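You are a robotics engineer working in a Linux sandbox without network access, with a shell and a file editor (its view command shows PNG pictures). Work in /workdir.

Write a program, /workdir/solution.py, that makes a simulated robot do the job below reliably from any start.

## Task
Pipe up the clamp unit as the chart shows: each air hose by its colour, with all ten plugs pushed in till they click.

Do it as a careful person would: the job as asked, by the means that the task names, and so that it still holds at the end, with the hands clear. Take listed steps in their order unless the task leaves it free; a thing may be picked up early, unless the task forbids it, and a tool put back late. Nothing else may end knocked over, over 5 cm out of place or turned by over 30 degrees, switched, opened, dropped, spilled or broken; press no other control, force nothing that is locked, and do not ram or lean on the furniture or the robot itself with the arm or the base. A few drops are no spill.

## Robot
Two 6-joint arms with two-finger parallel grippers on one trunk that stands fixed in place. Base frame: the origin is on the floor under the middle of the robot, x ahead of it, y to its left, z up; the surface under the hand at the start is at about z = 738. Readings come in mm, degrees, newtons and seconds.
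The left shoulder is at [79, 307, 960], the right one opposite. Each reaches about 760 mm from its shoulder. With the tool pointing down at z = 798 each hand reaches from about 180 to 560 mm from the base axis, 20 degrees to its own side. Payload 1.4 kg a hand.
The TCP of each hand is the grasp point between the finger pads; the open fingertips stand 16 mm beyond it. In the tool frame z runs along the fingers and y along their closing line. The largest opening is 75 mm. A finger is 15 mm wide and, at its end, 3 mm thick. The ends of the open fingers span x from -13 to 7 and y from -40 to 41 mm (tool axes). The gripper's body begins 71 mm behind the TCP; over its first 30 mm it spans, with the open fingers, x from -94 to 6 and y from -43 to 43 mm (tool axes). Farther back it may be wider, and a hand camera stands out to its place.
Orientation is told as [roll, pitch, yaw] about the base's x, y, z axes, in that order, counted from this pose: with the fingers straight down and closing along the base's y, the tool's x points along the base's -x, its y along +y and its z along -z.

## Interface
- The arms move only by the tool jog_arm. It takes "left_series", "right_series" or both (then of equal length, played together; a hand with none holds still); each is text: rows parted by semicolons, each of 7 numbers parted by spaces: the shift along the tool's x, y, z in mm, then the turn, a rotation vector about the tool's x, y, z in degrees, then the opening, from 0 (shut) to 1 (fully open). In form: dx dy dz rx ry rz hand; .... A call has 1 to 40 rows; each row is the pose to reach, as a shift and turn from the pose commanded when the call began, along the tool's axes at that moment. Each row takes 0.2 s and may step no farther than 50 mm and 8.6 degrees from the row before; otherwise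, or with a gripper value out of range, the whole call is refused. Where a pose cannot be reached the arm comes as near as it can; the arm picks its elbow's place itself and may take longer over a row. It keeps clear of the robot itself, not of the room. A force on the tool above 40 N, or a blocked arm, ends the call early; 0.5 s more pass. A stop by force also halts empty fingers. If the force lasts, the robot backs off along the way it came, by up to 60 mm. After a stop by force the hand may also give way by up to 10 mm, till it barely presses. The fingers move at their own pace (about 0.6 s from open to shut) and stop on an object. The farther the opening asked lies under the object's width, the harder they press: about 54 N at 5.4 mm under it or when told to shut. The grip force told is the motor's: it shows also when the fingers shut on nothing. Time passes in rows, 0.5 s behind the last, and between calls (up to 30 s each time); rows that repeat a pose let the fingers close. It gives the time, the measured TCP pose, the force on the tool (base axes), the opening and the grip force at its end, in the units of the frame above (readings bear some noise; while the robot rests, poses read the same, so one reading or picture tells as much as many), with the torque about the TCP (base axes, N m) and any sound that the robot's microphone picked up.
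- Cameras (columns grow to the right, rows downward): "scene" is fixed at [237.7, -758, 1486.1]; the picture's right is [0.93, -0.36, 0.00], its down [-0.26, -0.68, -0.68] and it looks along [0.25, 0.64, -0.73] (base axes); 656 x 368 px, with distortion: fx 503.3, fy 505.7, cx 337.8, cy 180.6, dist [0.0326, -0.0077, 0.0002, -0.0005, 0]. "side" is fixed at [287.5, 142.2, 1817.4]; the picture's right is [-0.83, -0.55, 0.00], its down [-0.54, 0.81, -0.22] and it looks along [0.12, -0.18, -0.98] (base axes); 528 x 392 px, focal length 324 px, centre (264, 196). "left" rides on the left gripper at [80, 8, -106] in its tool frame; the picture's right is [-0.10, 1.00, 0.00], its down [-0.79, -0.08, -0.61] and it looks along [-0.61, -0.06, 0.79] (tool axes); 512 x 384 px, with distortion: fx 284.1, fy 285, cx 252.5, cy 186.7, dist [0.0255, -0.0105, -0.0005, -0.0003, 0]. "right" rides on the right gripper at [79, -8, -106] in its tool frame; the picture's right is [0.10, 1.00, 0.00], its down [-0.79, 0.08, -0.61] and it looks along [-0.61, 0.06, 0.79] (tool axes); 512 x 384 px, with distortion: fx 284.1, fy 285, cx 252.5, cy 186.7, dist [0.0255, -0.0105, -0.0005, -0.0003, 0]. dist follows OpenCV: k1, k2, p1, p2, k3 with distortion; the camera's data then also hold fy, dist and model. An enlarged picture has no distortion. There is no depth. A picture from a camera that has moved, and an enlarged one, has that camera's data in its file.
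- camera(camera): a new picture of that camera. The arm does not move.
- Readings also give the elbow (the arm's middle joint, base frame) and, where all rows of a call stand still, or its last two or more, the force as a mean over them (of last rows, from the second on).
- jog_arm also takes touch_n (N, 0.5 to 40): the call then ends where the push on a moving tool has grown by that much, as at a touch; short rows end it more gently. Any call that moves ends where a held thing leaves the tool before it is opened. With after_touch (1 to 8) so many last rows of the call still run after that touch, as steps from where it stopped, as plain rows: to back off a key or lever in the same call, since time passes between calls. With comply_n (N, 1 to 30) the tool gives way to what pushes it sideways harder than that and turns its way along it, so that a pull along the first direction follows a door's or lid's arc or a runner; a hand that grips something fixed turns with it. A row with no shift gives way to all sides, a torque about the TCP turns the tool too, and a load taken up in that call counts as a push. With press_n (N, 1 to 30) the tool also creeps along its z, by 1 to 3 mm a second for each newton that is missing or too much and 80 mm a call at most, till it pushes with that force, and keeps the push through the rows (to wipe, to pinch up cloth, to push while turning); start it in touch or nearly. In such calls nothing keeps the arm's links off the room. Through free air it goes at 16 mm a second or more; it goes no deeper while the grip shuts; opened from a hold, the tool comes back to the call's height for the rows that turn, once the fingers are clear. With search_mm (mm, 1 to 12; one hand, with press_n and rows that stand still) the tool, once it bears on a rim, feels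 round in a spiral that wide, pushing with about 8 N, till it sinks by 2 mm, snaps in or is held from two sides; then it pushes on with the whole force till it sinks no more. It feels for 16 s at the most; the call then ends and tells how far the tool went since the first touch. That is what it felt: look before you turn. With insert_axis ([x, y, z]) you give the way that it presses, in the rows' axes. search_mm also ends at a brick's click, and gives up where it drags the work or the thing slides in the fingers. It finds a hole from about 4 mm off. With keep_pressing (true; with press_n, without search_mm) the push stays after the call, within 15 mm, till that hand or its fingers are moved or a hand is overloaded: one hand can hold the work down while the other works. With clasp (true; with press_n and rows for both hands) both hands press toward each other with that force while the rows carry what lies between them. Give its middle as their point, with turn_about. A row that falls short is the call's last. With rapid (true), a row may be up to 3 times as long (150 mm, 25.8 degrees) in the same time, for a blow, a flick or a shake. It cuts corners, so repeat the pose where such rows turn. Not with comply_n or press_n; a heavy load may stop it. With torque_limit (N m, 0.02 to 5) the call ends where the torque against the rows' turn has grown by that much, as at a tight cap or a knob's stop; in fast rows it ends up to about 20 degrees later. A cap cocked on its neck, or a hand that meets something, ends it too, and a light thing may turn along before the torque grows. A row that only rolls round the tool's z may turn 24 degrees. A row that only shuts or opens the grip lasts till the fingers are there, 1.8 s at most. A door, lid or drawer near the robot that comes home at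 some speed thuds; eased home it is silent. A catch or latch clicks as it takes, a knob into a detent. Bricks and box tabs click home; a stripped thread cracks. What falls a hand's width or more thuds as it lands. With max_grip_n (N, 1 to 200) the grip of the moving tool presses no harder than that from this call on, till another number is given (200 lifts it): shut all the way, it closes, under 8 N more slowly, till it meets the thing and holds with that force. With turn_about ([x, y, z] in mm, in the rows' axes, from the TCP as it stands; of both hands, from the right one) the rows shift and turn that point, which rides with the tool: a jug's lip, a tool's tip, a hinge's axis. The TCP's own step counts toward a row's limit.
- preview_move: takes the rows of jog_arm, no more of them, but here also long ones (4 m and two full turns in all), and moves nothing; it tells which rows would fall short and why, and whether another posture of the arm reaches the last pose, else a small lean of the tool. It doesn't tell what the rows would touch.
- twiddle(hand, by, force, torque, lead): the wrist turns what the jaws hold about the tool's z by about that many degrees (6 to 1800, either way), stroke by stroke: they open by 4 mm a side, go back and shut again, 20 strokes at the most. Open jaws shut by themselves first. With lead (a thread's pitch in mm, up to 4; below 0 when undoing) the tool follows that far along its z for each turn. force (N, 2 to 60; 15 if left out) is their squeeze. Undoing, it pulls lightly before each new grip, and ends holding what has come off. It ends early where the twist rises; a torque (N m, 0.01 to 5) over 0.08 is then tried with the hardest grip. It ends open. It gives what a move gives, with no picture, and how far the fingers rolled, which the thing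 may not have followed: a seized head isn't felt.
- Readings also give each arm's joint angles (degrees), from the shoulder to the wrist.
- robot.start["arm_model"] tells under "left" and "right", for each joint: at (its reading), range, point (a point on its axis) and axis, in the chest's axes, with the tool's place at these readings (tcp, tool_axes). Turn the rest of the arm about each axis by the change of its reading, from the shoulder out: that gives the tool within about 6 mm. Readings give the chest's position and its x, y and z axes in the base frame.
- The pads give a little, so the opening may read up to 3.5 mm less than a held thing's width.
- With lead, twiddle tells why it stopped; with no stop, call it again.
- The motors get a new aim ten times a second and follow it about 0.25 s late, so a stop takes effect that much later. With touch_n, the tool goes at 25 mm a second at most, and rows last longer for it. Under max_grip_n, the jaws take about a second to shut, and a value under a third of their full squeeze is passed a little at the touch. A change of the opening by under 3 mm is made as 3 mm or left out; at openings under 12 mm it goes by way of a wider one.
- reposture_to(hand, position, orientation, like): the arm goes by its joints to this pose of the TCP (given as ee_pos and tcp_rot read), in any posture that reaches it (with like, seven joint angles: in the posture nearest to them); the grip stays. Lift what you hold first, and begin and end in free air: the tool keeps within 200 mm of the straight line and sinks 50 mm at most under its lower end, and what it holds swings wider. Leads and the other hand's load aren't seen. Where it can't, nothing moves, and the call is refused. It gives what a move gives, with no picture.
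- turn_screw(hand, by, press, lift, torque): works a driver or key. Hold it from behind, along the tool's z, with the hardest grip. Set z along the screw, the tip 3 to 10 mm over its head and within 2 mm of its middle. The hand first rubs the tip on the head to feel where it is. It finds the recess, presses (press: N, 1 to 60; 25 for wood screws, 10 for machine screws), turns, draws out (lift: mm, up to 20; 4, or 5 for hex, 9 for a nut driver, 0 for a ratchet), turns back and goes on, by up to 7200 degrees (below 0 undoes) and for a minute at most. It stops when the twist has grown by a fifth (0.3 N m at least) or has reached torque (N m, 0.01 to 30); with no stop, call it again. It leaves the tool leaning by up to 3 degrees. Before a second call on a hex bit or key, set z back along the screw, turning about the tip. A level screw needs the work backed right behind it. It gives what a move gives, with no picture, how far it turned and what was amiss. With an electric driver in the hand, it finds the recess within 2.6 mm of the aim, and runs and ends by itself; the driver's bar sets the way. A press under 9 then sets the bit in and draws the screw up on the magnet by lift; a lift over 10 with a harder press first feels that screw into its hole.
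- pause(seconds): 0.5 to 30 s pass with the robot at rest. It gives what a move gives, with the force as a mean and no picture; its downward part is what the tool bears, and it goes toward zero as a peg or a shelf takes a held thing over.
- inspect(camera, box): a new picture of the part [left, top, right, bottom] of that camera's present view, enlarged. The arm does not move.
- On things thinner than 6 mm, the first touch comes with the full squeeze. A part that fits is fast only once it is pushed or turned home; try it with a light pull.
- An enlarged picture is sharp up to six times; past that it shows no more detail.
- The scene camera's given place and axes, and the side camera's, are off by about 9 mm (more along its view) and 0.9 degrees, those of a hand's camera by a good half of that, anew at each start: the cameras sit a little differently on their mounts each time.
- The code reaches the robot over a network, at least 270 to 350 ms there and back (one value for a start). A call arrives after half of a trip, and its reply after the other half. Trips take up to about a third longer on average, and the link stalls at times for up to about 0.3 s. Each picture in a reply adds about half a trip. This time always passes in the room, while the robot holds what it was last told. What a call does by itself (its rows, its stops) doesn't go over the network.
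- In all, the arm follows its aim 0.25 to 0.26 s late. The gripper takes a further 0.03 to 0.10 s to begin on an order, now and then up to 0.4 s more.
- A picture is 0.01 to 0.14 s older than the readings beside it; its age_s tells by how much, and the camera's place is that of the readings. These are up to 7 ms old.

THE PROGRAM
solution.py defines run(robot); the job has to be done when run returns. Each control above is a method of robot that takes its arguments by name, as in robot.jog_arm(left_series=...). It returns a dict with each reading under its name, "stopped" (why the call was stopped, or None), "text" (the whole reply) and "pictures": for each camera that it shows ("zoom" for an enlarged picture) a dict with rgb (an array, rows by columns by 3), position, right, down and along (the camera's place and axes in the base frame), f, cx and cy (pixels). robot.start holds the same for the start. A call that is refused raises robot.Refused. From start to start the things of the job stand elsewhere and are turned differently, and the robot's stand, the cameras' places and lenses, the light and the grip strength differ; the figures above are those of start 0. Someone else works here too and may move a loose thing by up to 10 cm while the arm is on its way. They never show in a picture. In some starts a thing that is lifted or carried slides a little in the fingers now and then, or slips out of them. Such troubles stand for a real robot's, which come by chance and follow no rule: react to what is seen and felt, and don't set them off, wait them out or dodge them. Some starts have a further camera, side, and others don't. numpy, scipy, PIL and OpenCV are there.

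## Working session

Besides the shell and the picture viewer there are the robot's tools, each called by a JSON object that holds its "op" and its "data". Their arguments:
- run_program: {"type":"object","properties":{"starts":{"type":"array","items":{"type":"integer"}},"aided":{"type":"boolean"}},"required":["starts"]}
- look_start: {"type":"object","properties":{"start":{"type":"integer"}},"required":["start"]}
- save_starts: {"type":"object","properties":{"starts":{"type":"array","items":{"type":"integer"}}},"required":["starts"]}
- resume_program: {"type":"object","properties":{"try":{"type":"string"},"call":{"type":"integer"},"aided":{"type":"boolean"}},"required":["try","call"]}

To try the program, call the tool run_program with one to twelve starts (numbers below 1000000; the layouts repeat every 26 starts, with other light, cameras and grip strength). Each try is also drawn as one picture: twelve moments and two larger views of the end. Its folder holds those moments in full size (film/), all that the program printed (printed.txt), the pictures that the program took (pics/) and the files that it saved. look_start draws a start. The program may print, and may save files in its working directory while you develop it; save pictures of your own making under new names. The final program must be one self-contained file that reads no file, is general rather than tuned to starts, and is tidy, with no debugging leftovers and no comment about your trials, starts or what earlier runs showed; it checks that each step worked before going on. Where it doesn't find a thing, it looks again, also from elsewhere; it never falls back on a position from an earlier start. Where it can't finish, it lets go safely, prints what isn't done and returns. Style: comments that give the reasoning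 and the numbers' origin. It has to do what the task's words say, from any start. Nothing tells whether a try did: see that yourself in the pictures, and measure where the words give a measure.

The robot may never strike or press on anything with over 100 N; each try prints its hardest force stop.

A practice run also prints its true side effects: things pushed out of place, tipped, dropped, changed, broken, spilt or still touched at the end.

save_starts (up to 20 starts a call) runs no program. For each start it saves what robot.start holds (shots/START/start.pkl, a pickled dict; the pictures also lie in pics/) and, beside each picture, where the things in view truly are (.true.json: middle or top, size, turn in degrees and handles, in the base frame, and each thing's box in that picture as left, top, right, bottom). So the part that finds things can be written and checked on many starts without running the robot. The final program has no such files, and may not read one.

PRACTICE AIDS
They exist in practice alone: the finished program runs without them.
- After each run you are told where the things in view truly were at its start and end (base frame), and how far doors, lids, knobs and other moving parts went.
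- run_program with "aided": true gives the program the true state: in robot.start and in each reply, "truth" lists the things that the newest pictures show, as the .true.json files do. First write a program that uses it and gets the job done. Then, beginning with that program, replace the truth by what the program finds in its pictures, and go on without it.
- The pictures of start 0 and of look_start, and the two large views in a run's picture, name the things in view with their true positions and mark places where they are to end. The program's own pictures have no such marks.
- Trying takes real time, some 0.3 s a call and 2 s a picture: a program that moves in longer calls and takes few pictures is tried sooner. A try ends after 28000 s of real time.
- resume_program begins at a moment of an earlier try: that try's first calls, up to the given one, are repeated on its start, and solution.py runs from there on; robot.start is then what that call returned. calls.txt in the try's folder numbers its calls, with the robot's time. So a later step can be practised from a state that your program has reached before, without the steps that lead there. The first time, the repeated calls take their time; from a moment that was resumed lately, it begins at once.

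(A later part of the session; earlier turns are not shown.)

```bash
cd /workdir; cat solution.py; wc -l src/*.py; cat build.py; grep -n "def work" -A75 src/h_job.py
```

```text
import sys;sys.path.insert(0,'/workdir/dev')
import harness,core
def run(robot):harness.guard(robot,lambda r,k:core.run(r),4500)
   110 src/a_head.py
    69 src/b_kin.py
   203 src/c_view.py
   323 src/d_plug.py
   236 src/e_arm.py
   324 src/f_world.py
   346 src/g_plan.py
   949 src/h_job.py
  2560 total
import glob
open('/workdir/dev/core.py','w').write(''.join(open(f).read() for f in sorted(glob.glob('/workdir/src/?_*.py'))).rstrip()+'\n')
902:    def work(self):
903-        """Look, choose and act, until all plugs are in or 24 rounds in a row have got no farther."""
904-        self.prepare()
905-        wanted, most, idle = list(CHART), 0, 0
906-        while idle < 24:
907-            try:
908-                for arm in self.arms:
909-                    self.park(arm)
910-                if "pop" in self.sounds or len(self.seated) == len(PORTS):
911-                    self.sounds.clear()
912-                    self.check_seats()
913-                if len(self.seated) == len(PORTS):
914-                    return
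915-                self.survey(wanted)
916-                option = self.choose()
917-                wanted = [option.colour] if option else list(CHART)
918-                if option is None:
919-                    idle += 3
920-                    del self.setbacks[::2]          # what has failed once is now worth another try
921-                    self.distrust(plug for colour in CHART for plug in self.loose[colour] if plug.score < 0.6)
922-                    raise Trouble("no plug is found within reach")
923-                self.step(option)
924-            except Trouble as trouble:
925-                print(trouble)
926-            idle += 1
927-            if len(self.seated) > most:
928-                most, idle = len(self.seated), 0
929-                self.tries.clear()
930-                self.fetching.cache_clear()
931-
932-    def finish(self):
933-        for arm in self.arms:
934-            try:
935-                self.park(arm)
936-            except Trouble as trouble:
937-                print(trouble)
938-        left = ["%s into %s" % (colour, port) for colour in CHART for port in CHART[colour] if port not in self.seated]
939-        print("not done: " + ", ".join(left) if left else "all ten plugs have clicked in")
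940-
941-
942-def run(robot):
943-    job = Job(robot)
944-    try:
945-        job.work()
946-    except Trouble as trouble:
947-        print(trouble)
948-    finally:
949-        job.finish()
```

```bash
cd /workdir; cat src/a_head.py; sed -n 1,140p src/e_arm.py
```

```text
"""Pipe up the clamp unit: five air hoses, ten push-in plugs.

Each arm first calibrates its joints and its hand camera against the labels and
port holes of the unit. All further work is done in the unit's own frame. A plug
is taken from the side, so that the hand camera sees its nipple in profile; it is
measured in the fingers, set into its port by eye and pushed until it snaps in.

Lengths are in mm, angles in degrees and forces in N, unless a comment says otherwise.
"""
import collections
import contextlib
import copy
import functools
import itertools

import cv2
import numpy as np
from scipy.linalg import block_diag
from scipy.optimize import least_squares
from scipy.spatial.transform import Rotation

# ---------------------------------------------------------------------------
# The unit. Its frame has the origin on the table under port P, x away from the
# robot, y to the left and z up. The sizes were measured by photogrammetry.
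# ---------------------------------------------------------------------------
PORTS = {"1": (0, 92), "2": (0, 46), "P": (0, 0), "3": (0, -46), "4": (0, -92),
         "CLAMP A": (75, 235), "CLAMP B": (75, 135), "OUT": (87, 35),
         "FEED A": (75, -135), "FEED B": (75, -235)}
PORT_TOP, BLOCK_TOP, PLATE_TOP = 38.3, 25.1, 4.1
UNIT_EDGE = 135.0               # the x beyond which a plug is well clear of the unit
KNOB = (82, -36, 35.6)

# What the chart says, the port of the back row first.
CHART = {"black": ("OUT", "P"), "red": ("CLAMP B", "2"), "blue": ("CLAMP A", "1"),
         "yellow": ("FEED A", "3"), "green": ("FEED B", "4")}

# White labels: centre, then half the size along x and y.
LABELS = ([((-27, y, BLOCK_TOP), (8.5, 8)) for y in (92, 46, 0, -46, -92)]
          + [((52.5, y, BLOCK_TOP), (8.5, 8)) for y in (235, 135, -135, -235)]
          + [((64.5, 35, BLOCK_TOP), (8.5, 15))]
          + [((17, y, PLATE_TOP), (10, 35)) for y in (195, -195)])
HOLE_RADIUS = 4.3
MARKS = np.array([centre for centre, _ in LABELS] + [(*place, PORT_TOP) for place in PORTS.values()])

UP = np.array([0.0, 0.0, 1.0])


def port_top(name):
    return np.array([*PORTS[name], PORT_TOP])


def span(port, other):
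    return np.linalg.norm(port_top(port) - port_top(other))


def other_port(colour, port):
    return CHART[colour][port == CHART[colour][0]]


# ---------------------------------------------------------------------------
# Small geometry. Everything takes stacks of vectors or matrices as well.
# ---------------------------------------------------------------------------
def norm(v):
    return np.linalg.norm(v, axis=-1)


def unit(v):
    v = np.asarray(v, float)
    return v / np.maximum(norm(v), 1e-9)[..., None]


def apply(R, v):
    return np.einsum("...ij,...j->...i", R, v)


def turn(vector):
    """Rotation matrix of a rotation vector in degrees."""
    vector = np.asarray(vector, float)
    flat = Rotation.from_rotvec(vector.reshape(-1, 3), degrees=True).as_matrix()
    return flat.reshape(vector.shape + (3,))


def turn_vector(R):
    return Rotation.from_matrix(R).as_rotvec(degrees=True)


def about(axis, angle):
    """Rotation matrix about the coordinate axis 0, 1 or 2; the angle is in radians."""
    c, s = np.cos(angle), np.sin(angle)
    i, j = (axis + 1) % 3, (axis + 2) % 3
    R = np.zeros(np.shape(angle) + (3, 3))
    R[..., axis, axis] = 1
    R[..., i, i], R[..., i, j], R[..., j, i], R[..., j, j] = c, -s, s, c
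    return R


def angle_between(a, b):
    return np.degrees(np.arccos(np.clip(np.sum(unit(a) * unit(b), -1), -1, 1)))


def bearing(directions, reference):
    """The angle from the reference to each direction as seen from above, between -180 and 180."""
    return np.degrees(np.arctan2(np.cross(reference, directions)[..., 2], (reference * directions)[..., :2].sum(-1)))


def grid(*axes):
    """All combinations of the given values, one flat array for each axis."""
    return [a.ravel().astype(float) for a in np.meshgrid(*axes, indexing="ij")]


# ---------------------------------------------------------------------------
# An arm: its calibration and its motion.
# ---------------------------------------------------------------------------
class Trouble(Exception):
    """A step did not work out; the caller looks again and tries another way."""


class Caught(Trouble):
    """The hand is held fast or has run into something: it had better let go than try again."""


class Calibration:
    """Ties an arm's joint readings and its camera to the unit's frame.

    The spreads and the droop below come from one common fit to many such calibrations."""

    # What is fitted, each with its spread: the unit's place and turn, the joints' zeros,
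    # and the camera's shift and turn on its mount.
    SPREAD = np.r_[300, 300, 15, 0.3, 0.25, 60, 0.01, 0.2, 0.25, 2.2, 1.4, 1.8, 4.5, 4.5, 4.5, 0.3, 0.4, 0.1]
    MIDDLE, LEAN = np.array([350.0, 0, 738]), turn([0, 1, 0])      # the table, as the readings have it
    DROOP_PER_TORQUE = np.array([0, 0.035, 0.025, 0.05, 0.25, 0])
    SLACK = np.array([0, 0.32, 0.06, 0.29, 0.08, 0])               # taken up by the arm's weight
    PLAY = np.array([0.19, 0.09, 0.12, 0.28, 0.3, 0.21])           # left to chance at each stop

    def __init__(self, sign, camera_place, camera_axes):
        self.sign, self.nominal = sign, (camera_place, camera_axes)
        self.sightings = []
        self.use(np.zeros(len(self.SPREAD)))

    def use(self, x):
        self.x = x
        self.origin, self.axes = self.MIDDLE + x[:3], self.LEAN @ turn([*x[3:5], 0]) @ turn(x[5] * UP)
        self.camera_place = self.nominal[0] + x[12:15]
        self.camera_axes = turn(x[15:18]) @ self.nominal[1]

    def place_unit(self, in_base, in_unit):
        """Set the unit's place roughly from one view that is posed in both frames."""
        axes = in_base.R @ in_unit.R.T
        sight = axes @ -in_unit.p
        origin = in_base.p + sight * (self.MIDDLE[2] - in_base.p[2]) / sight[2]
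        self.use(np.r_[origin - self.MIDDLE, 0, 0, np.degrees(np.arctan2(axes[1, 0], axes[0, 0])), self.x[6:]])

    def joint_error(self, q):
        torque = gravity_torque(self.sign, q)
        return self.x[6:12] + self.DROOP_PER_TORQUE * torque + self.SLACK * np.tanh(torque / 0.2)

    def to_unit(self, points):
        return (points - self.origin) @ self.axes

    def shoulder(self):
        return self.to_unit(BASE_AXIS * [1, self.sign, 1])

    def tool(self, q):
        p, R, _, _ = forward(self.sign, q + self.joint_error(q))
        return self.to_unit(p), self.axes.T @ R

    def camera(self, q):
        p, R = self.tool(q)
        return p + R @ self.camera_place, R @ self.camera_axes

    def joints(self, p, R):
        """The readings at which the tool truly has this pose."""
        q = inverse(self.sign, p @ self.axes.T + self.origin, self.axes @ R)
        return q - self.joint_error(q - self.x[6:12])

    def add(self, q, view, points, pixels):
        """Take in that these points of the unit were seen at these pixels, and fit anew."""
        # A mark is found to 0.15 pixels; the play of the joints moves all marks of a view together.
        nudged = np.array([view.moved(*self.camera(q + nudge)).project(points).ravel()
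                           for nudge in [np.zeros(6), *np.diag(self.PLAY)]])
        play = nudged[1:] - nudged[0]
        weight = np.linalg.inv(np.linalg.cholesky(0.15 ** 2 * np.eye(pixels.size) + play.T @ play))
        self.sightings.append((q, view, points, pixels, weight))
        self.fit()
        errors = [norm(miss).mean() for miss in self.misses()]
        if len(errors) > 4 and max(errors) > 8:     # play accounts for 4 pixels at most: the marks were mixed up
            del self.sightings[int(np.argmax(errors))]
            self.fit()

    def misses(self):
        cameras = self.camera(np.array([sighting[0] for sighting in self.sightings]))
        return [view.moved(p, R).project(marks) - seen
                for (_, view, marks, seen, _), p, R in zip(self.sightings, *cameras)]

    def fit(self):
        def residual(x):
            self.use(x)
            weighted = [sighting[-1] @ miss.ravel() for sighting, miss in zip(self.sightings, self.misses())]
            return np.concatenate([*weighted, x / self.SPREAD])

        x = least_squares(residual, self.x, x_scale=self.SPREAD, max_nfev=10).x
        self.use(least_squares(residual, x, x_scale=self.SPREAD, loss="soft_l1", f_scale=2.5, max_nfev=15).x)


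# Measured on the arms: a joint's torque in N m for each degree that the command leads it, the
# leads at which friction lets it turn backwards and forwards, and how exactly it then stops.
STIFFNESS = np.radians([80, 80, 80, 10, 10, 10])
LEADS = np.array([[-0.3, -1.65, -1.1, -0.95, -0.8, -0.7], [0.3, 1.2, 0.65, 1.05, 0.95, 0.7]])
SCATTER = np.array([0.1, 0.2, 0.25, 0.2, 0.15, 0.15])
MOST_LOAD = np.array([1.5, 1.5, 2, 5, 5, 3])        # the leads that hold out against some 5 N at the fingertips
RUN_UP = 0.8                                        # a joint that breaks loose jumps by about half of this
FULL_OPENING = 75.0


class Arm:
    """Drives one arm by joint angles and keeps track of the pose last commanded."""

    def __init__(self, robot, side, sounds):
        self.robot, self.side, self.sounds = robot, side, sounds
        self.sign = 1 if side == "right" else -1
        self.read(robot.start)
        self.camera = Camera(robot, side)
        p, R = forward(self.sign, self.q)[:2]
        self.model = Calibration(self.sign, (self.camera.p - p) @ R, R.T @ self.camera.R)
        self.opening = min(self.width, FULL_OPENING)
        self.leads = LEADS.copy()
        self.load = np.zeros(6)                     # further leads, against the pull of a hose in hand
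        self.resync()

    def read(self, reply):
        # The third joint angle is a dummy. The others are rounded, which the TCP's place makes up for.
        told = np.delete(np.array(reply[self.side + "_joint angles"], float), 2)
        rest = reply[self.side + "_ee_pos"] - forward(self.sign, told)[0]
        self.q = told + np.degrees(rest @ np.linalg.pinv(levers(self.sign, told, np.zeros(3)), 0.1))
        self.width = reply[self.side + "_grip_width"]
        self.sounds.update(sound for sound in ("snap", "pop") if sound in str(reply.get("heard")))

    def resync(self):
        """Rows count from the commanded pose, which is never told: so command the present one."""
        self.command = self.q.copy()
        p, R = forward(self.sign, self.command)[:2]
        angles = Rotation.from_matrix(R @ TOOL_DOWN).as_euler("xyz", degrees=True)
        try:
            self.read(self.robot.reposture_to(hand=self.side, position=p.tolist(), orientation=angles.tolist(),
                                              like=np.insert(self.command, 2, 0).tolist()))
        except self.robot.Refused:
            pass                                    # then the measured pose is the best guess

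    def pose(self):
        return self.model.tool(self.q)
```

```bash
cd /workdir; sed -n 1,480p src/h_job.py
```

```text
# ---------------------------------------------------------------------------
# The job.
# ---------------------------------------------------------------------------
# An arm waits folded up: over its own shoulder, swung outwards or swung inwards.
PARKINGS = np.array([[25, -50, 122, 80, 90, 0], [-80, -25, 112, 65, 90, 0], [25, -25, 112, 65, 90, 0]], float)
HANDING_OVER = 150                                  # the cost of passing a plug on by way of an empty port
LOOKOUTS = np.array([(190, -170, 10), (190, 170, 10), (190, 0, 10), (90, 330, 10), (90, -330, 10), (0, 0, 10)], float)


class Job:
    def __init__(self, robot):
        self.robot, self.sounds = robot, set()
        self.arms = [Arm(robot, side, self.sounds) for side in ("left", "right")]
        self.fixed = [name for name in ("scene", "side") if name in robot.start["pictures"]]
        self.watchers = []                          # the fixed cameras, once posed in the unit's frame
        self.loose = {colour: [] for colour in CHART}
        self.curves = {}                            # of the hoses whose two ends are known
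        self.burdens = {}                           # for each lying hose, those that lie on it
        self.seated = set()
        self.held = None                            # the plug in hand, in the tool frame
        self.mouth = None                           # where the hand's camera has the port that this plug is going to
        self.tries = collections.Counter()          # steps since a plug last went in, by kind and colour
        self.restarts = []                          # the ports at which hoses were begun in vain
        self.blanks = []                            # places at which the hand's camera has missed a plug of late
        self.setbacks = []                          # arm, place and side of what has gone wrong

    # ----- Moving about -----

    def ends(self, colour):
        return [seated_plug(colour, port) for port in CHART[colour] if port in self.seated] + self.loose[colour]

    def anchor(self, colour):
        """A port in which this hose already sits, or None."""
        return next((port for port in CHART[colour] if port in self.seated), None)

    def obstacles(self, arm, target=None):
        """All that the arm should keep clear of, but for the plug that it is after or is setting in."""
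        hard, arches, strangers, own = [], [], [], []
        for colour in CHART:
            ends, curve = self.ends(colour), self.curves.get(colour, np.zeros((0, 3)))
            soft = own if target is not None and target.colour == colour else strangers
            for plug in ends:
                if plug not in self.loose[colour]:  # next to a seated plug the hose hardly gives way
                    hard += [plug_balls(plug), as_balls(plug.at(HOSE_END + np.array([8, 18])), HOSE_RADIUS)]
                elif plug is not target:
                    soft.append(plug_balls(plug))
            if not self.anchor(colour):             # a lying hose sags between its plugs, or can be pressed down
                soft.append(as_balls(np.c_[curve[:, :2], np.maximum(curve[:, 2] - 5, HOSE_RADIUS)], HOSE_RADIUS))
            elif soft is own:
                curve = curve if target in ends else hose_curve(ends[0], target)
                soft.append(as_balls(curve[norm(curve - target.p) > 60], HOSE_RADIUS))
            else:                                   # the top of an arch is known to about 15 mm only
                soft.append(np.c_[curve, np.interp(curve[:, 2], (70, 170), (HOSE_RADIUS + 1, 15))])
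                arches += list(curve) if colour in self.finished() else []
        return Obstacles(arm, self.arms[arm is self.arms[0]], hard, arches, strangers, own,
                         target and self.anchor(target.colour), self.setbacks)

    def go(self, arm, q, load=None, extra_cost=None, pace=1.0):
        if load is None:
            arm.resync()                            # a stop, even of the other arm, may have reset the command
        path = self.obstacles(arm).path(arm.q, q, max(arm.opening, arm.width), load, extra_cost)
        if not arm.move(path, pace):
            raise Caught("the %s arm was stopped on its way" % arm.side)

    def withdraw(self, arm):
        """Feel a way out from among the arches, in steps too short to pull hard at one."""
        for _ in range(5):
            obstacles, start = self.obstacles(arm), arm.pose()[0]
            hard, _, arches = obstacles.gaps(arm.q, arm.width)
            q, way = obstacles.step_out(arm.width) if hard < 3 or arches < 15 else (None, None)
            if q is None:
                return
            if not arm.move([q], 0.3) or arm.distance(q) > 20:
                self.setbacks.append((arm, start, way))

    def park(self, arm):
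        """Fold the arm up where it hides least of the work from the fixed cameras."""
        x, y = grid(range(-30, 331, 40), range(-300, 301, 50))
        work = arm.model.origin + np.c_[x, y] @ arm.model.axes.T[:2]
        centres, radii = arm_balls(arm, PARKINGS, 0.0)
        hidden = 0.01 * np.arange(len(PARKINGS))
        for name in self.fixed:
            eye = self.robot.start["pictures"][name]["position"]
            hidden += (norm(np.cross((centres - eye)[:, None], unit(work - eye)[:, None])) < radii + 10).any(2).mean(1)
        if abs(arm.q - PARKINGS[hidden.argmin()]).max() > 5:
            self.withdraw(arm)
            self.go(arm, PARKINGS[hidden.argmin()])

    # ----- Finding the unit -----

    def glance(self):
        """Tell the arms roughly where the unit is, if a fixed camera can make it out."""
        for name in self.fixed:
            whole = Camera(self.robot, name).photo()
            posed = find_unit(whole, Calibration.MIDDLE[2])
            if posed:
                for arm in self.arms:
                    arm.model.place_unit(whole, posed)
                return

    def search_unit(self, arm):
        """Look for the unit from high up: first where it is thought to be, then all over the table."""
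        model = arm.model
        places = [np.array([30, -60 * arm.sign, BLOCK_TOP]), np.array([30, -170 * arm.sign, BLOCK_TOP])]
        places += [model.to_unit(model.MIDDLE + [x, -arm.sign * y, 0]) for y in (0, 250, -200) for x in (50, -70)]
        for place in places:
            q, sight = viewpoints(self.obstacles(arm), place, (340, 400, 460))
            if len(q) == 0:
                continue
            cost = angle_between(sight, -UP) + 0.2 * abs(q - arm.q).max(1) - 4 * count_marks(arm, q)
            with contextlib.suppress(Trouble):
                self.go(arm, q[cost.argmin()])
            view = arm.photo()
            in_base = view.moved(model.origin + model.axes @ view.p, model.axes @ view.R)
            posed = find_unit(in_base, model.MIDDLE[2])
            sighting = posed and sight_marks(posed, 4)
            if sighting:
                for each in self.arms:
                    if not each.model.sightings:
                        each.model.place_unit(in_base, posed)
                model.add(arm.q, *sighting)
                return True
        return False

    def calibrate(self, arm):
        """View the unit from postures as unlike as can be, which tells the joints' errors apart."""
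        if not self.search_unit(arm):
            return
        obstacles = self.obstacles(arm)
        places = np.array([(20, y, BLOCK_TOP) for y in (-100, 0, 100)])
        options = np.vstack([viewpoints(obstacles, place, (240, 310))[0] for place in places])
        options = options[(obstacles.gaps(options, 10.0)[0] > 50) & (count_marks(arm, options) >= 9)]
        chosen = [arm.q]
        for _ in range(min(8, len(options))):
            apart = norm((options[:, None] - chosen) * [1.5, 1.5, 1.5, 1, 1, 0.6]).min(1)
            chosen.append(options[apart.argmax()])
        del chosen[0]
        while chosen:
            with contextlib.suppress(Trouble):      # wherever the arm has got to, the view is of use
                self.go(arm, chosen.pop(int(np.argmin(abs(np.array(chosen) - arm.q).max(1)))))
            sighting = sight_marks(arm.photo(), 20)
            if sighting:
                arm.model.add(arm.q, *sighting)

    def pose_watcher(self, name, model):
        """A fixed camera posed in the unit's frame: roughly by an arm's calibration, then on the marks in view."""
        camera, level = Camera(self.robot, name), model.LEAN.T @ model.axes
        camera.p, camera.R = (camera.p - model.origin) @ level, level.T @ camera.R
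        view = camera.photo(MARKS, 150)
        sightings = filter(None, (sight_marks(guess, reach) for guess in line_up(view) for reach in (6, 12, 20)))
        view, marks, _ = max(sightings, key=lambda sighting: len(sighting[1]), default=(view, [], []))
        camera.p, camera.R, camera.marks_seen = view.p, view.R, len(marks)
        return camera

    def prepare(self):
        for arm in self.arms:
            arm.opening = 0                         # shut fingers hide least of the picture
            self.park(arm)
        self.glance()
        for arm in sorted(self.arms, key=lambda arm: arm.sign * arm.model.origin[1]):
            self.calibrate(arm)
            self.park(arm)
        self.workers = [arm for arm in self.arms if len(arm.model.sightings) >= 4]
        if not self.workers:
            raise Trouble("the clamp unit is not found")
        watchers = [self.pose_watcher(name, self.workers[0].model) for name in self.fixed]
        self.watchers = sorted(watchers, key=lambda camera: -min(camera.marks_seen, 16))     # a free, steep view first

    # ----- Finding the plugs -----

    def missing(self, colours):
        return [colour for colour in colours if len(self.ends(colour)) < 2]

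    def bend(self, colour):
        """Guess how the hose runs, if both its ends are known."""
        self.curves.pop(colour, None)
        if not self.missing([colour]):
            self.curves[colour] = hose_curve(*self.ends(colour))

    def note(self, plug):
        """Keep the best fits of this colour, one for each place."""
        if any(norm(plug.p - seated_plug(plug.colour, port).p) < 16 for port in self.seated):
            return
        kept = []
        for each in sorted(self.loose[plug.colour] + [plug], key=lambda each: -each.score):
            if all(norm(each.p - better.p) > 40 for better in kept):
                kept.append(each)
        self.loose[plug.colour] = kept[:2 - len(self.seated & set(CHART[plug.colour]))]

    def free_end(self, view, colour):
        """The blob that is the free end of a begun hose, unless the hand has twice found nothing there."""
        end = self.anchor(colour) and spot_end(view, colour, self.anchor(colour))
        return end if end and sum(norm(end.p - place) < 12 for place in self.blanks) < 2 else None

    def measure(self, eye, plug, expected=True):
        """The plug as a new picture shows it. It has no score where the fit has merely hit on the hose's other plug."""
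        view = eye.photo(plug.p, 80)
        found = measure(view, plug.colour, plug if expected else None) or Plug(plug.colour, plug.p, plug.R)
        for other in self.ends(plug.colour):
            if port_of(other) not in (None, port_of(plug)) and off_line(view, found, other) < 16:
                found.score *= found.score > 0.75 and norm(found.p - other.p) > 60
        # A free end is often seen end on, with its collar hidden. From afar its place then tells more of its lean.
        if found.score < 0.65 and view.p[2] > 220 and not port_of(found):
            end = self.free_end(view, plug.colour)
            if end and (found.score < end.score or off_line(view, end, found) > 10
                        or angle_between(end.axis, found.axis) > 25):
                return end
        return found

    def scan(self, eye, colours, place, span):
        """Spot plugs round this place, and measure each in an enlarged picture of its own."""
        wide = eye.photo(place, span)
        for colour in colours:
            end = self.free_end(wide, colour)
            for rough in [end] if end else spot_plugs(wide, colour, 5)[:3]:
                known = [plug for plug in self.ends(colour) if plug.score > 0.72 or port_of(plug)]
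                if rough.score < 0.5 or any(off_line(wide, rough, plug) < 14 for plug in known):
                    continue
                plug = self.measure(eye, rough, expected=rough is end)
                if plug.score > 0.52:
                    self.note(plug)

    def seen_open(self, port):
        return any(is_open(watcher.photo(port_top(port), 70), port) for watcher in self.watchers[:1])

    def confirm(self, plug):
        """The plug as the fixed cameras now see it. If they do not, it may just be hidden: then it is kept in doubt."""
        if port_of(plug):
            return Plug(plug.colour, plug.p, plug.R, 1.0 - self.seen_open(port_of(plug)))
        for watcher in self.watchers:
            found = self.measure(watcher, plug)
            if found.score > 0.55:
                return plug if off_line(watcher, plug, found) < 5 and found.score < min(0.75, plug.score) else found
        return Plug(plug.colour, plug.p, plug.R, min(plug.score, 0.5))

    def distrust(self, plugs):
        """These plugs are forgotten, unless the fixed cameras see them again."""
        for plug in plugs:
            plug.score = 0

    def doubtful(self, colours):
        return [colour for colour in colours
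                if self.missing([colour]) or any(plug.score < 0.6 for plug in self.loose[colour])]

    def survey(self, wanted):
        """Bring plugs and hoses up to date by the fixed cameras. The hands help to look for the wanted colours."""
        for colour in CHART:
            before, self.loose[colour] = self.loose[colour], []
            for plug in map(self.confirm, before):
                if plug.score > 0:                  # a mere guess has no score
                    self.note(plug)
        for place, watcher in itertools.product(LOOKOUTS[:5], self.watchers):
            if self.doubtful(CHART):
                self.scan(watcher, self.doubtful(CHART), place, 300)
        self.search(wanted)
        for colour in CHART:
            self.bend(colour)
        lying = [colour for colour in CHART if len(self.loose[colour]) == 2 and not self.standing(colour)]
        self.burdens = {colour: [] for colour in CHART}
        if lying and self.watchers:
            view = self.watchers[0].photo(np.vstack([self.curves[colour] for colour in lying]), 100)
            self.curves.update({colour: trace_hose(view, colour, self.curves[colour]) for colour in lying})
            for lower, upper in itertools.permutations(lying, 2):
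                if lies_under(view, lower, *((*self.loose[each], self.curves[each]) for each in (lower, upper))):
                    self.burdens[lower].append(upper)

    def search(self, colours):
        """Look for missing plugs with the hand cameras, from a new place each time."""
        used, known = [np.zeros(3)], [plug.at(150) * [1, 1, 0] for colour in self.missing(colours)
                                      for plug in self.ends(colour)]
        places = LOOKOUTS[np.argsort(norm(LOOKOUTS - [150, 0, 0] - known[0]))] if known else LOOKOUTS
        for place in [*places, *places[:3]]:
            if not self.missing(colours):
                break
            for arm in sorted(self.workers, key=lambda arm: norm(arm.model.shoulder() - place)):
                self.park(self.arms[arm is self.arms[0]])
                q, sight = viewpoints(self.obstacles(arm), place, (300, 380))
                if len(q):
                    eyes = arm.model.camera(q)[0]
                    repeat = np.maximum(0, 200 - norm(eyes[:, None] - used).min(1))
                    k = (abs(angle_between(sight, -UP) - 30) + 0.2 * abs(q - arm.q).max(1) + 0.4 * repeat).argmin()
                    used.append(eyes[k])
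                    arm.opening = 0
                    self.go(arm, q[k])
                    self.scan(arm, self.doubtful(colours), place, 330)
                    break

    # ----- Taking a plug -----

    def holds(self, colour, port):
        """The least cost of setting a plug into this port, and for each arm the holds, with their extra costs."""
        later = 0 if self.anchor(colour) else self.landings(colour, port)[0]
        holds, costs = [ideal_hold(colour, slant) for slant in SLANTS], []
        for arm in self.workers:
            obstacles = self.obstacles(arm, seated_plug(colour, port))
            # A hose is best begun by an arm that can set its free end down near the other port.
            far = max(0, norm(port_top(CHART[colour][0]) - arm.model.shoulder()) - 520) * (not obstacles.anchor)
            costs.append([setting(obstacles, hold, port) + later + far / 3 + abs(slant - 56) / 2
                          for slant, hold in zip(SLANTS, holds)])
        least = min(np.min(costs), 2 * IMPOSSIBLE)
        return least, {arm: list(zip(holds, np.array(each) - least)) for arm, each in zip(self.workers, costs)}

    def finished(self):
        return frozenset(colour for colour in CHART if set(CHART[colour]) <= self.seated)

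    def open_port(self, colour):
        """The port into which this hose is to go next."""
        anchor = self.anchor(colour)
        return other_port(colour, anchor) if anchor else self.best_beginning(colour, self.finished())[1]

    def standing(self, colour):
        """Plugs that stand in a port without counting as home. No other end of their hose may be lifted."""
        return [plug for plug in self.loose[colour] if port_of(plug)]

    def grasps(self, colour, port=None):
        port = port or self.open_port(colour)
        for arm, holds in self.holds(colour, port)[1].items():
            for plug in self.standing(colour) or self.loose[colour]:
                yield Grasp(self.obstacles(arm, plug), plug, holds, port)

    def rests(self, colour):
        """Empty ports, with their costs, in which a begun hose's free end can wait unlatched for the other arm."""
        anchor, port = self.anchor(colour), self.open_port(colour)
        spares = [name for name in PORTS if name not in self.seated | {port} and 60 < span(name, anchor) < 170]
        for spare in sorted(spares, key=lambda name: span(name, port))[:2]:
            then = copy.copy(self)
            then.loose, then.curves = {**self.loose, colour: [seated_plug(colour, spare)]}, dict(self.curves)
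            then.bend(colour)
            cost = self.holds(colour, spare)[0] + min(grasp.cost for grasp in then.grasps(colour))
            if cost < IMPOSSIBLE:
                yield spare, cost

    def handovers(self, colour):
        for spare, cost in self.rests(colour):
            for grasp in self.grasps(colour, spare):
                grasp.cost += cost
                yield grasp

    def lanes(self, colour, port):
        """The least cost of this port; places and axes for its plug; the costs of lying there and of going on."""
        least, holds = self.holds(colour, port)
        surroundings = [self.obstacles(arm, seated_plug(colour, port)).without_own() for arm in self.workers]
        places, axes, crowded = lanes(surroundings[0])
        # A free end springs up to 20 degrees out of the direction in which it is laid.
        costs = [[ease_of_taking(each, holds[each.arm], port, places, axes @ turn(spring * UP), crowded)
                  for each in surroundings] for spring in ((0, 18, -18) if self.anchor(colour) else (0,))]
        costs = np.min(costs, 1).clip(0, IMPOSSIBLE).mean(0)
        if self.anchor(colour) and port in CHART[colour] and (costs - crowded).min() > HANDING_OVER:
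            for spare, cost in self.rests(colour):
                costs = np.minimum(costs, self.lanes(colour, spare)[-1] + cost + HANDING_OVER)
        return least, places, axes, crowded, costs

    def once_begun(self, colour, port):
        """The job as it will stand with the first plug of this hose in this port."""
        then = copy.copy(self)
        then.seated, then.loose = self.seated | {port}, {**self.loose, colour: []}
        return then

    def once_done(self, colours):
        """The job with these hoses fitted and no others about."""
        then = copy.copy(self)
        then.seated = {port for colour in colours for port in CHART[colour]}
        then.loose = {colour: [] for colour in CHART}
        then.curves = {colour: hose_curve(*then.ends(colour)) for colour in colours}
        return then

    def landings(self, colour, port):
        """For a hose begun from each of this port's SIDES: the cost of finishing it, and where to lay its free end."""
        least, places, _, crowded, costs = self.once_begun(colour, port).lanes(colour, other_port(colour, port))
        ways = unit((places - port_top(port)) * [1, 1, 0])
        detour = angle_between(ways, port_top(other_port(colour, port)) - port_top(port))
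        # The end comes down some 10 degrees off the aim. From a bad lane it can be shifted, from beyond them hardly.
        shifted = crowded + 120 + (costs + 2 * angle_between(ways[:, None], ways)).min(1)
        costs = np.pad(np.minimum(costs, shifted), 6, constant_values=costs.min() + 400)
        costs = blur(costs, 2).ravel()[6:-6] + detour / 3
        # The hose runs between the fingers, which turn it at least 120 degrees away from the hand.
        costs = costs + np.maximum(0, 120 - angle_between(SIDES[:, None], ways)) ** 2 / 5
        return least + costs.min(1), ways[costs.argmin(1)]

    def targets(self, colour, aside=False):
        """Places, axes and costs for laying down a held plug: so that the hose is easy to take, or else just aside."""
        _, places, axes, crowded, costs = self.lanes(colour, self.open_port(colour))
        costs = np.minimum(costs, crowded + places[:, 0] / 4 + (100 + costs / 4) * (not aside)) + 2 * crowded * aside
        best = np.argsort(costs)[:200]
        places, axes, costs = places[best], axes[best], costs[best]
        if self.anchor(colour):
            return places, axes, costs
        # Either end may be the one that is easy to take, but the end that is not held comes to lie less exactly.
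        return np.r_[places, places + SPAN * axes], np.r_[axes, -axes], np.r_[costs, costs + 30]

    def shifts(self, colour, aside=False):
        """Ways to lay the hose down afresh. A begun hose curves away from its plug, so it is taken nearer to that."""
        targets = self.targets(colour, aside)
        pinches = HOSE_PINCHES[:3] + PLUG_PINCHES if self.anchor(colour) else HOSE_PINCHES + PLUG_PINCHES[:1]
        for family in (pinches, BACK_PINCHES):
            shifts = [Shift(self.obstacles(arm, plug), plug, family, targets)
                      for arm in self.workers for plug in self.loose[colour]]
            yield from shifts
            if min(shift.cost for shift in shifts) < targets[2].min() + 50:
                break

    def rakes(self, colour):
        if len(self.loose[colour]) == 2:
            others = [self.curves[each] for each in CHART if each != colour and len(self.loose[each]) == 2]
            for arm in self.workers:
                obstacles = self.obstacles(arm, self.loose[colour][0]).without_own()
                yield Rake(obstacles, colour, self.curves[colour], others)

    def fresh_starts(self, colour):
        anchor, then = self.anchor(colour), copy.copy(self)
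        cost, port = self.best_beginning(colour, self.finished(), given_up=[anchor])
        then.seated, then.loose = self.seated - {anchor}, {**self.loose, colour: self.ends(colour)}
        yield Restart(colour, min(cost, 450) + min(grasp.cost for grasp in then.grasps(colour, port)))

    def options(self, colour):
        """Kinds of step that get on with this hose: for each a cost, and the steps, planned only if need be."""
        def shifting(each):
            return (30 if self.anchor(each) else 60) + 120 * len(self.burdens[each]) + 60 * self.tries[Shift, each]

        if self.anchor(colour) and not self.standing(colour):
            yield 420 - 70 * (self.tries[Shift, colour] + self.tries[Grasp, colour]), self.fresh_starts(colour)
            yield HANDING_OVER + 10 * self.tries[Grasp, colour], self.handovers(colour)
        if self.loose[colour]:
            yield 250 * len(self.burdens[colour]), self.grasps(colour)
        if self.loose[colour] and not self.standing(colour):
            yield shifting(colour), self.shifts(colour)
            yield shifting(colour) + 90 + 60 * self.tries[Rake, colour], self.rakes(colour)
        for upper in self.burdens[colour]:
            yield shifting(upper) + 20, self.shifts(upper, aside=True)

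    @functools.cache
    def beginning(self, colour, port, done):
        """The least cost of fitting this hose next after those that are done, beginning at this port."""
        return self.once_done(done).holds(colour, port)[0]

    @functools.cache
    def picking(self, colour, port):
        """The least cost of taking a lying hose, wherever it is laid, with an arm that can begin it at this port."""
        return self.once_done(()).lanes(colour, port)[-1].min()

    def best_beginning(self, colour, done, given_up=()):
        """Its cost and port: the manifold's if possible, for from there the free end rests within easy reach."""
        back, front = CHART[colour]
        failures = collections.Counter([*self.restarts, *given_up])
        options = [(self.beginning(colour, front, done) + 150 * failures[front], front)]
        if options[0][0] > 200:
            cost = self.beginning(colour, back, done) + 150 * failures[back]
            options.append((cost + 100 + self.picking(colour, back), back))
        return min(options)

    @functools.cache
    def fetching(self, colour, done):
        """A cost for getting at this hose where it lies, past the arches of those that are done."""
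        others = frozenset(CHART) - {colour}
        if len(self.loose[colour]) < 2 or done != others and self.fetching(colour, others) == 0:
            return 0
        then, cost = self.once_done(done), IMPOSSIBLE
        for pinches, arm, plug in itertools.product((HOSE_PINCHES, BACK_PINCHES), self.workers, self.loose[colour]):
            cost = min(cost, pinching(then.obstacles(arm), plug, pinches).cost)
            if cost < 50:
                return 0
        rakes = [Rake(then.obstacles(arm), colour, self.curves[colour], []) for arm in self.workers]
        return min(cost, 150 + min(rake.cost for rake in rakes))

    def crowding(self, colour, done):
        """The least cost of getting at all hoses and open ports, if this hose follows those that are done."""
        rest = [self.crowding(each, done | {colour}) for each in CHART if each not in done | {colour}]
        return self.best_beginning(colour, done)[0] + self.fetching(colour, done) / 2 + min(rest, default=0)

    def choose(self):
        """The cheapest next step. A begun hose is finished first; a new one should not wall in other ports."""
        done = self.finished()
        ranks = {colour: 0 if self.anchor(colour) or self.standing(colour) else 500 + 3 * self.crowding(colour, done)
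                 for colour in CHART if colour not in done}
        kinds = [(rank + cost, steps) for colour, rank in ranks.items() for cost, steps in self.options(colour)]
        least, best = np.inf, None
        for cost, steps in sorted(kinds, key=lambda kind: kind[0]):
            for step in steps if cost < least else ():
                if step.cost < IMPOSSIBLE and cost + step.cost < least:
                    least, best = cost + step.cost, step
```

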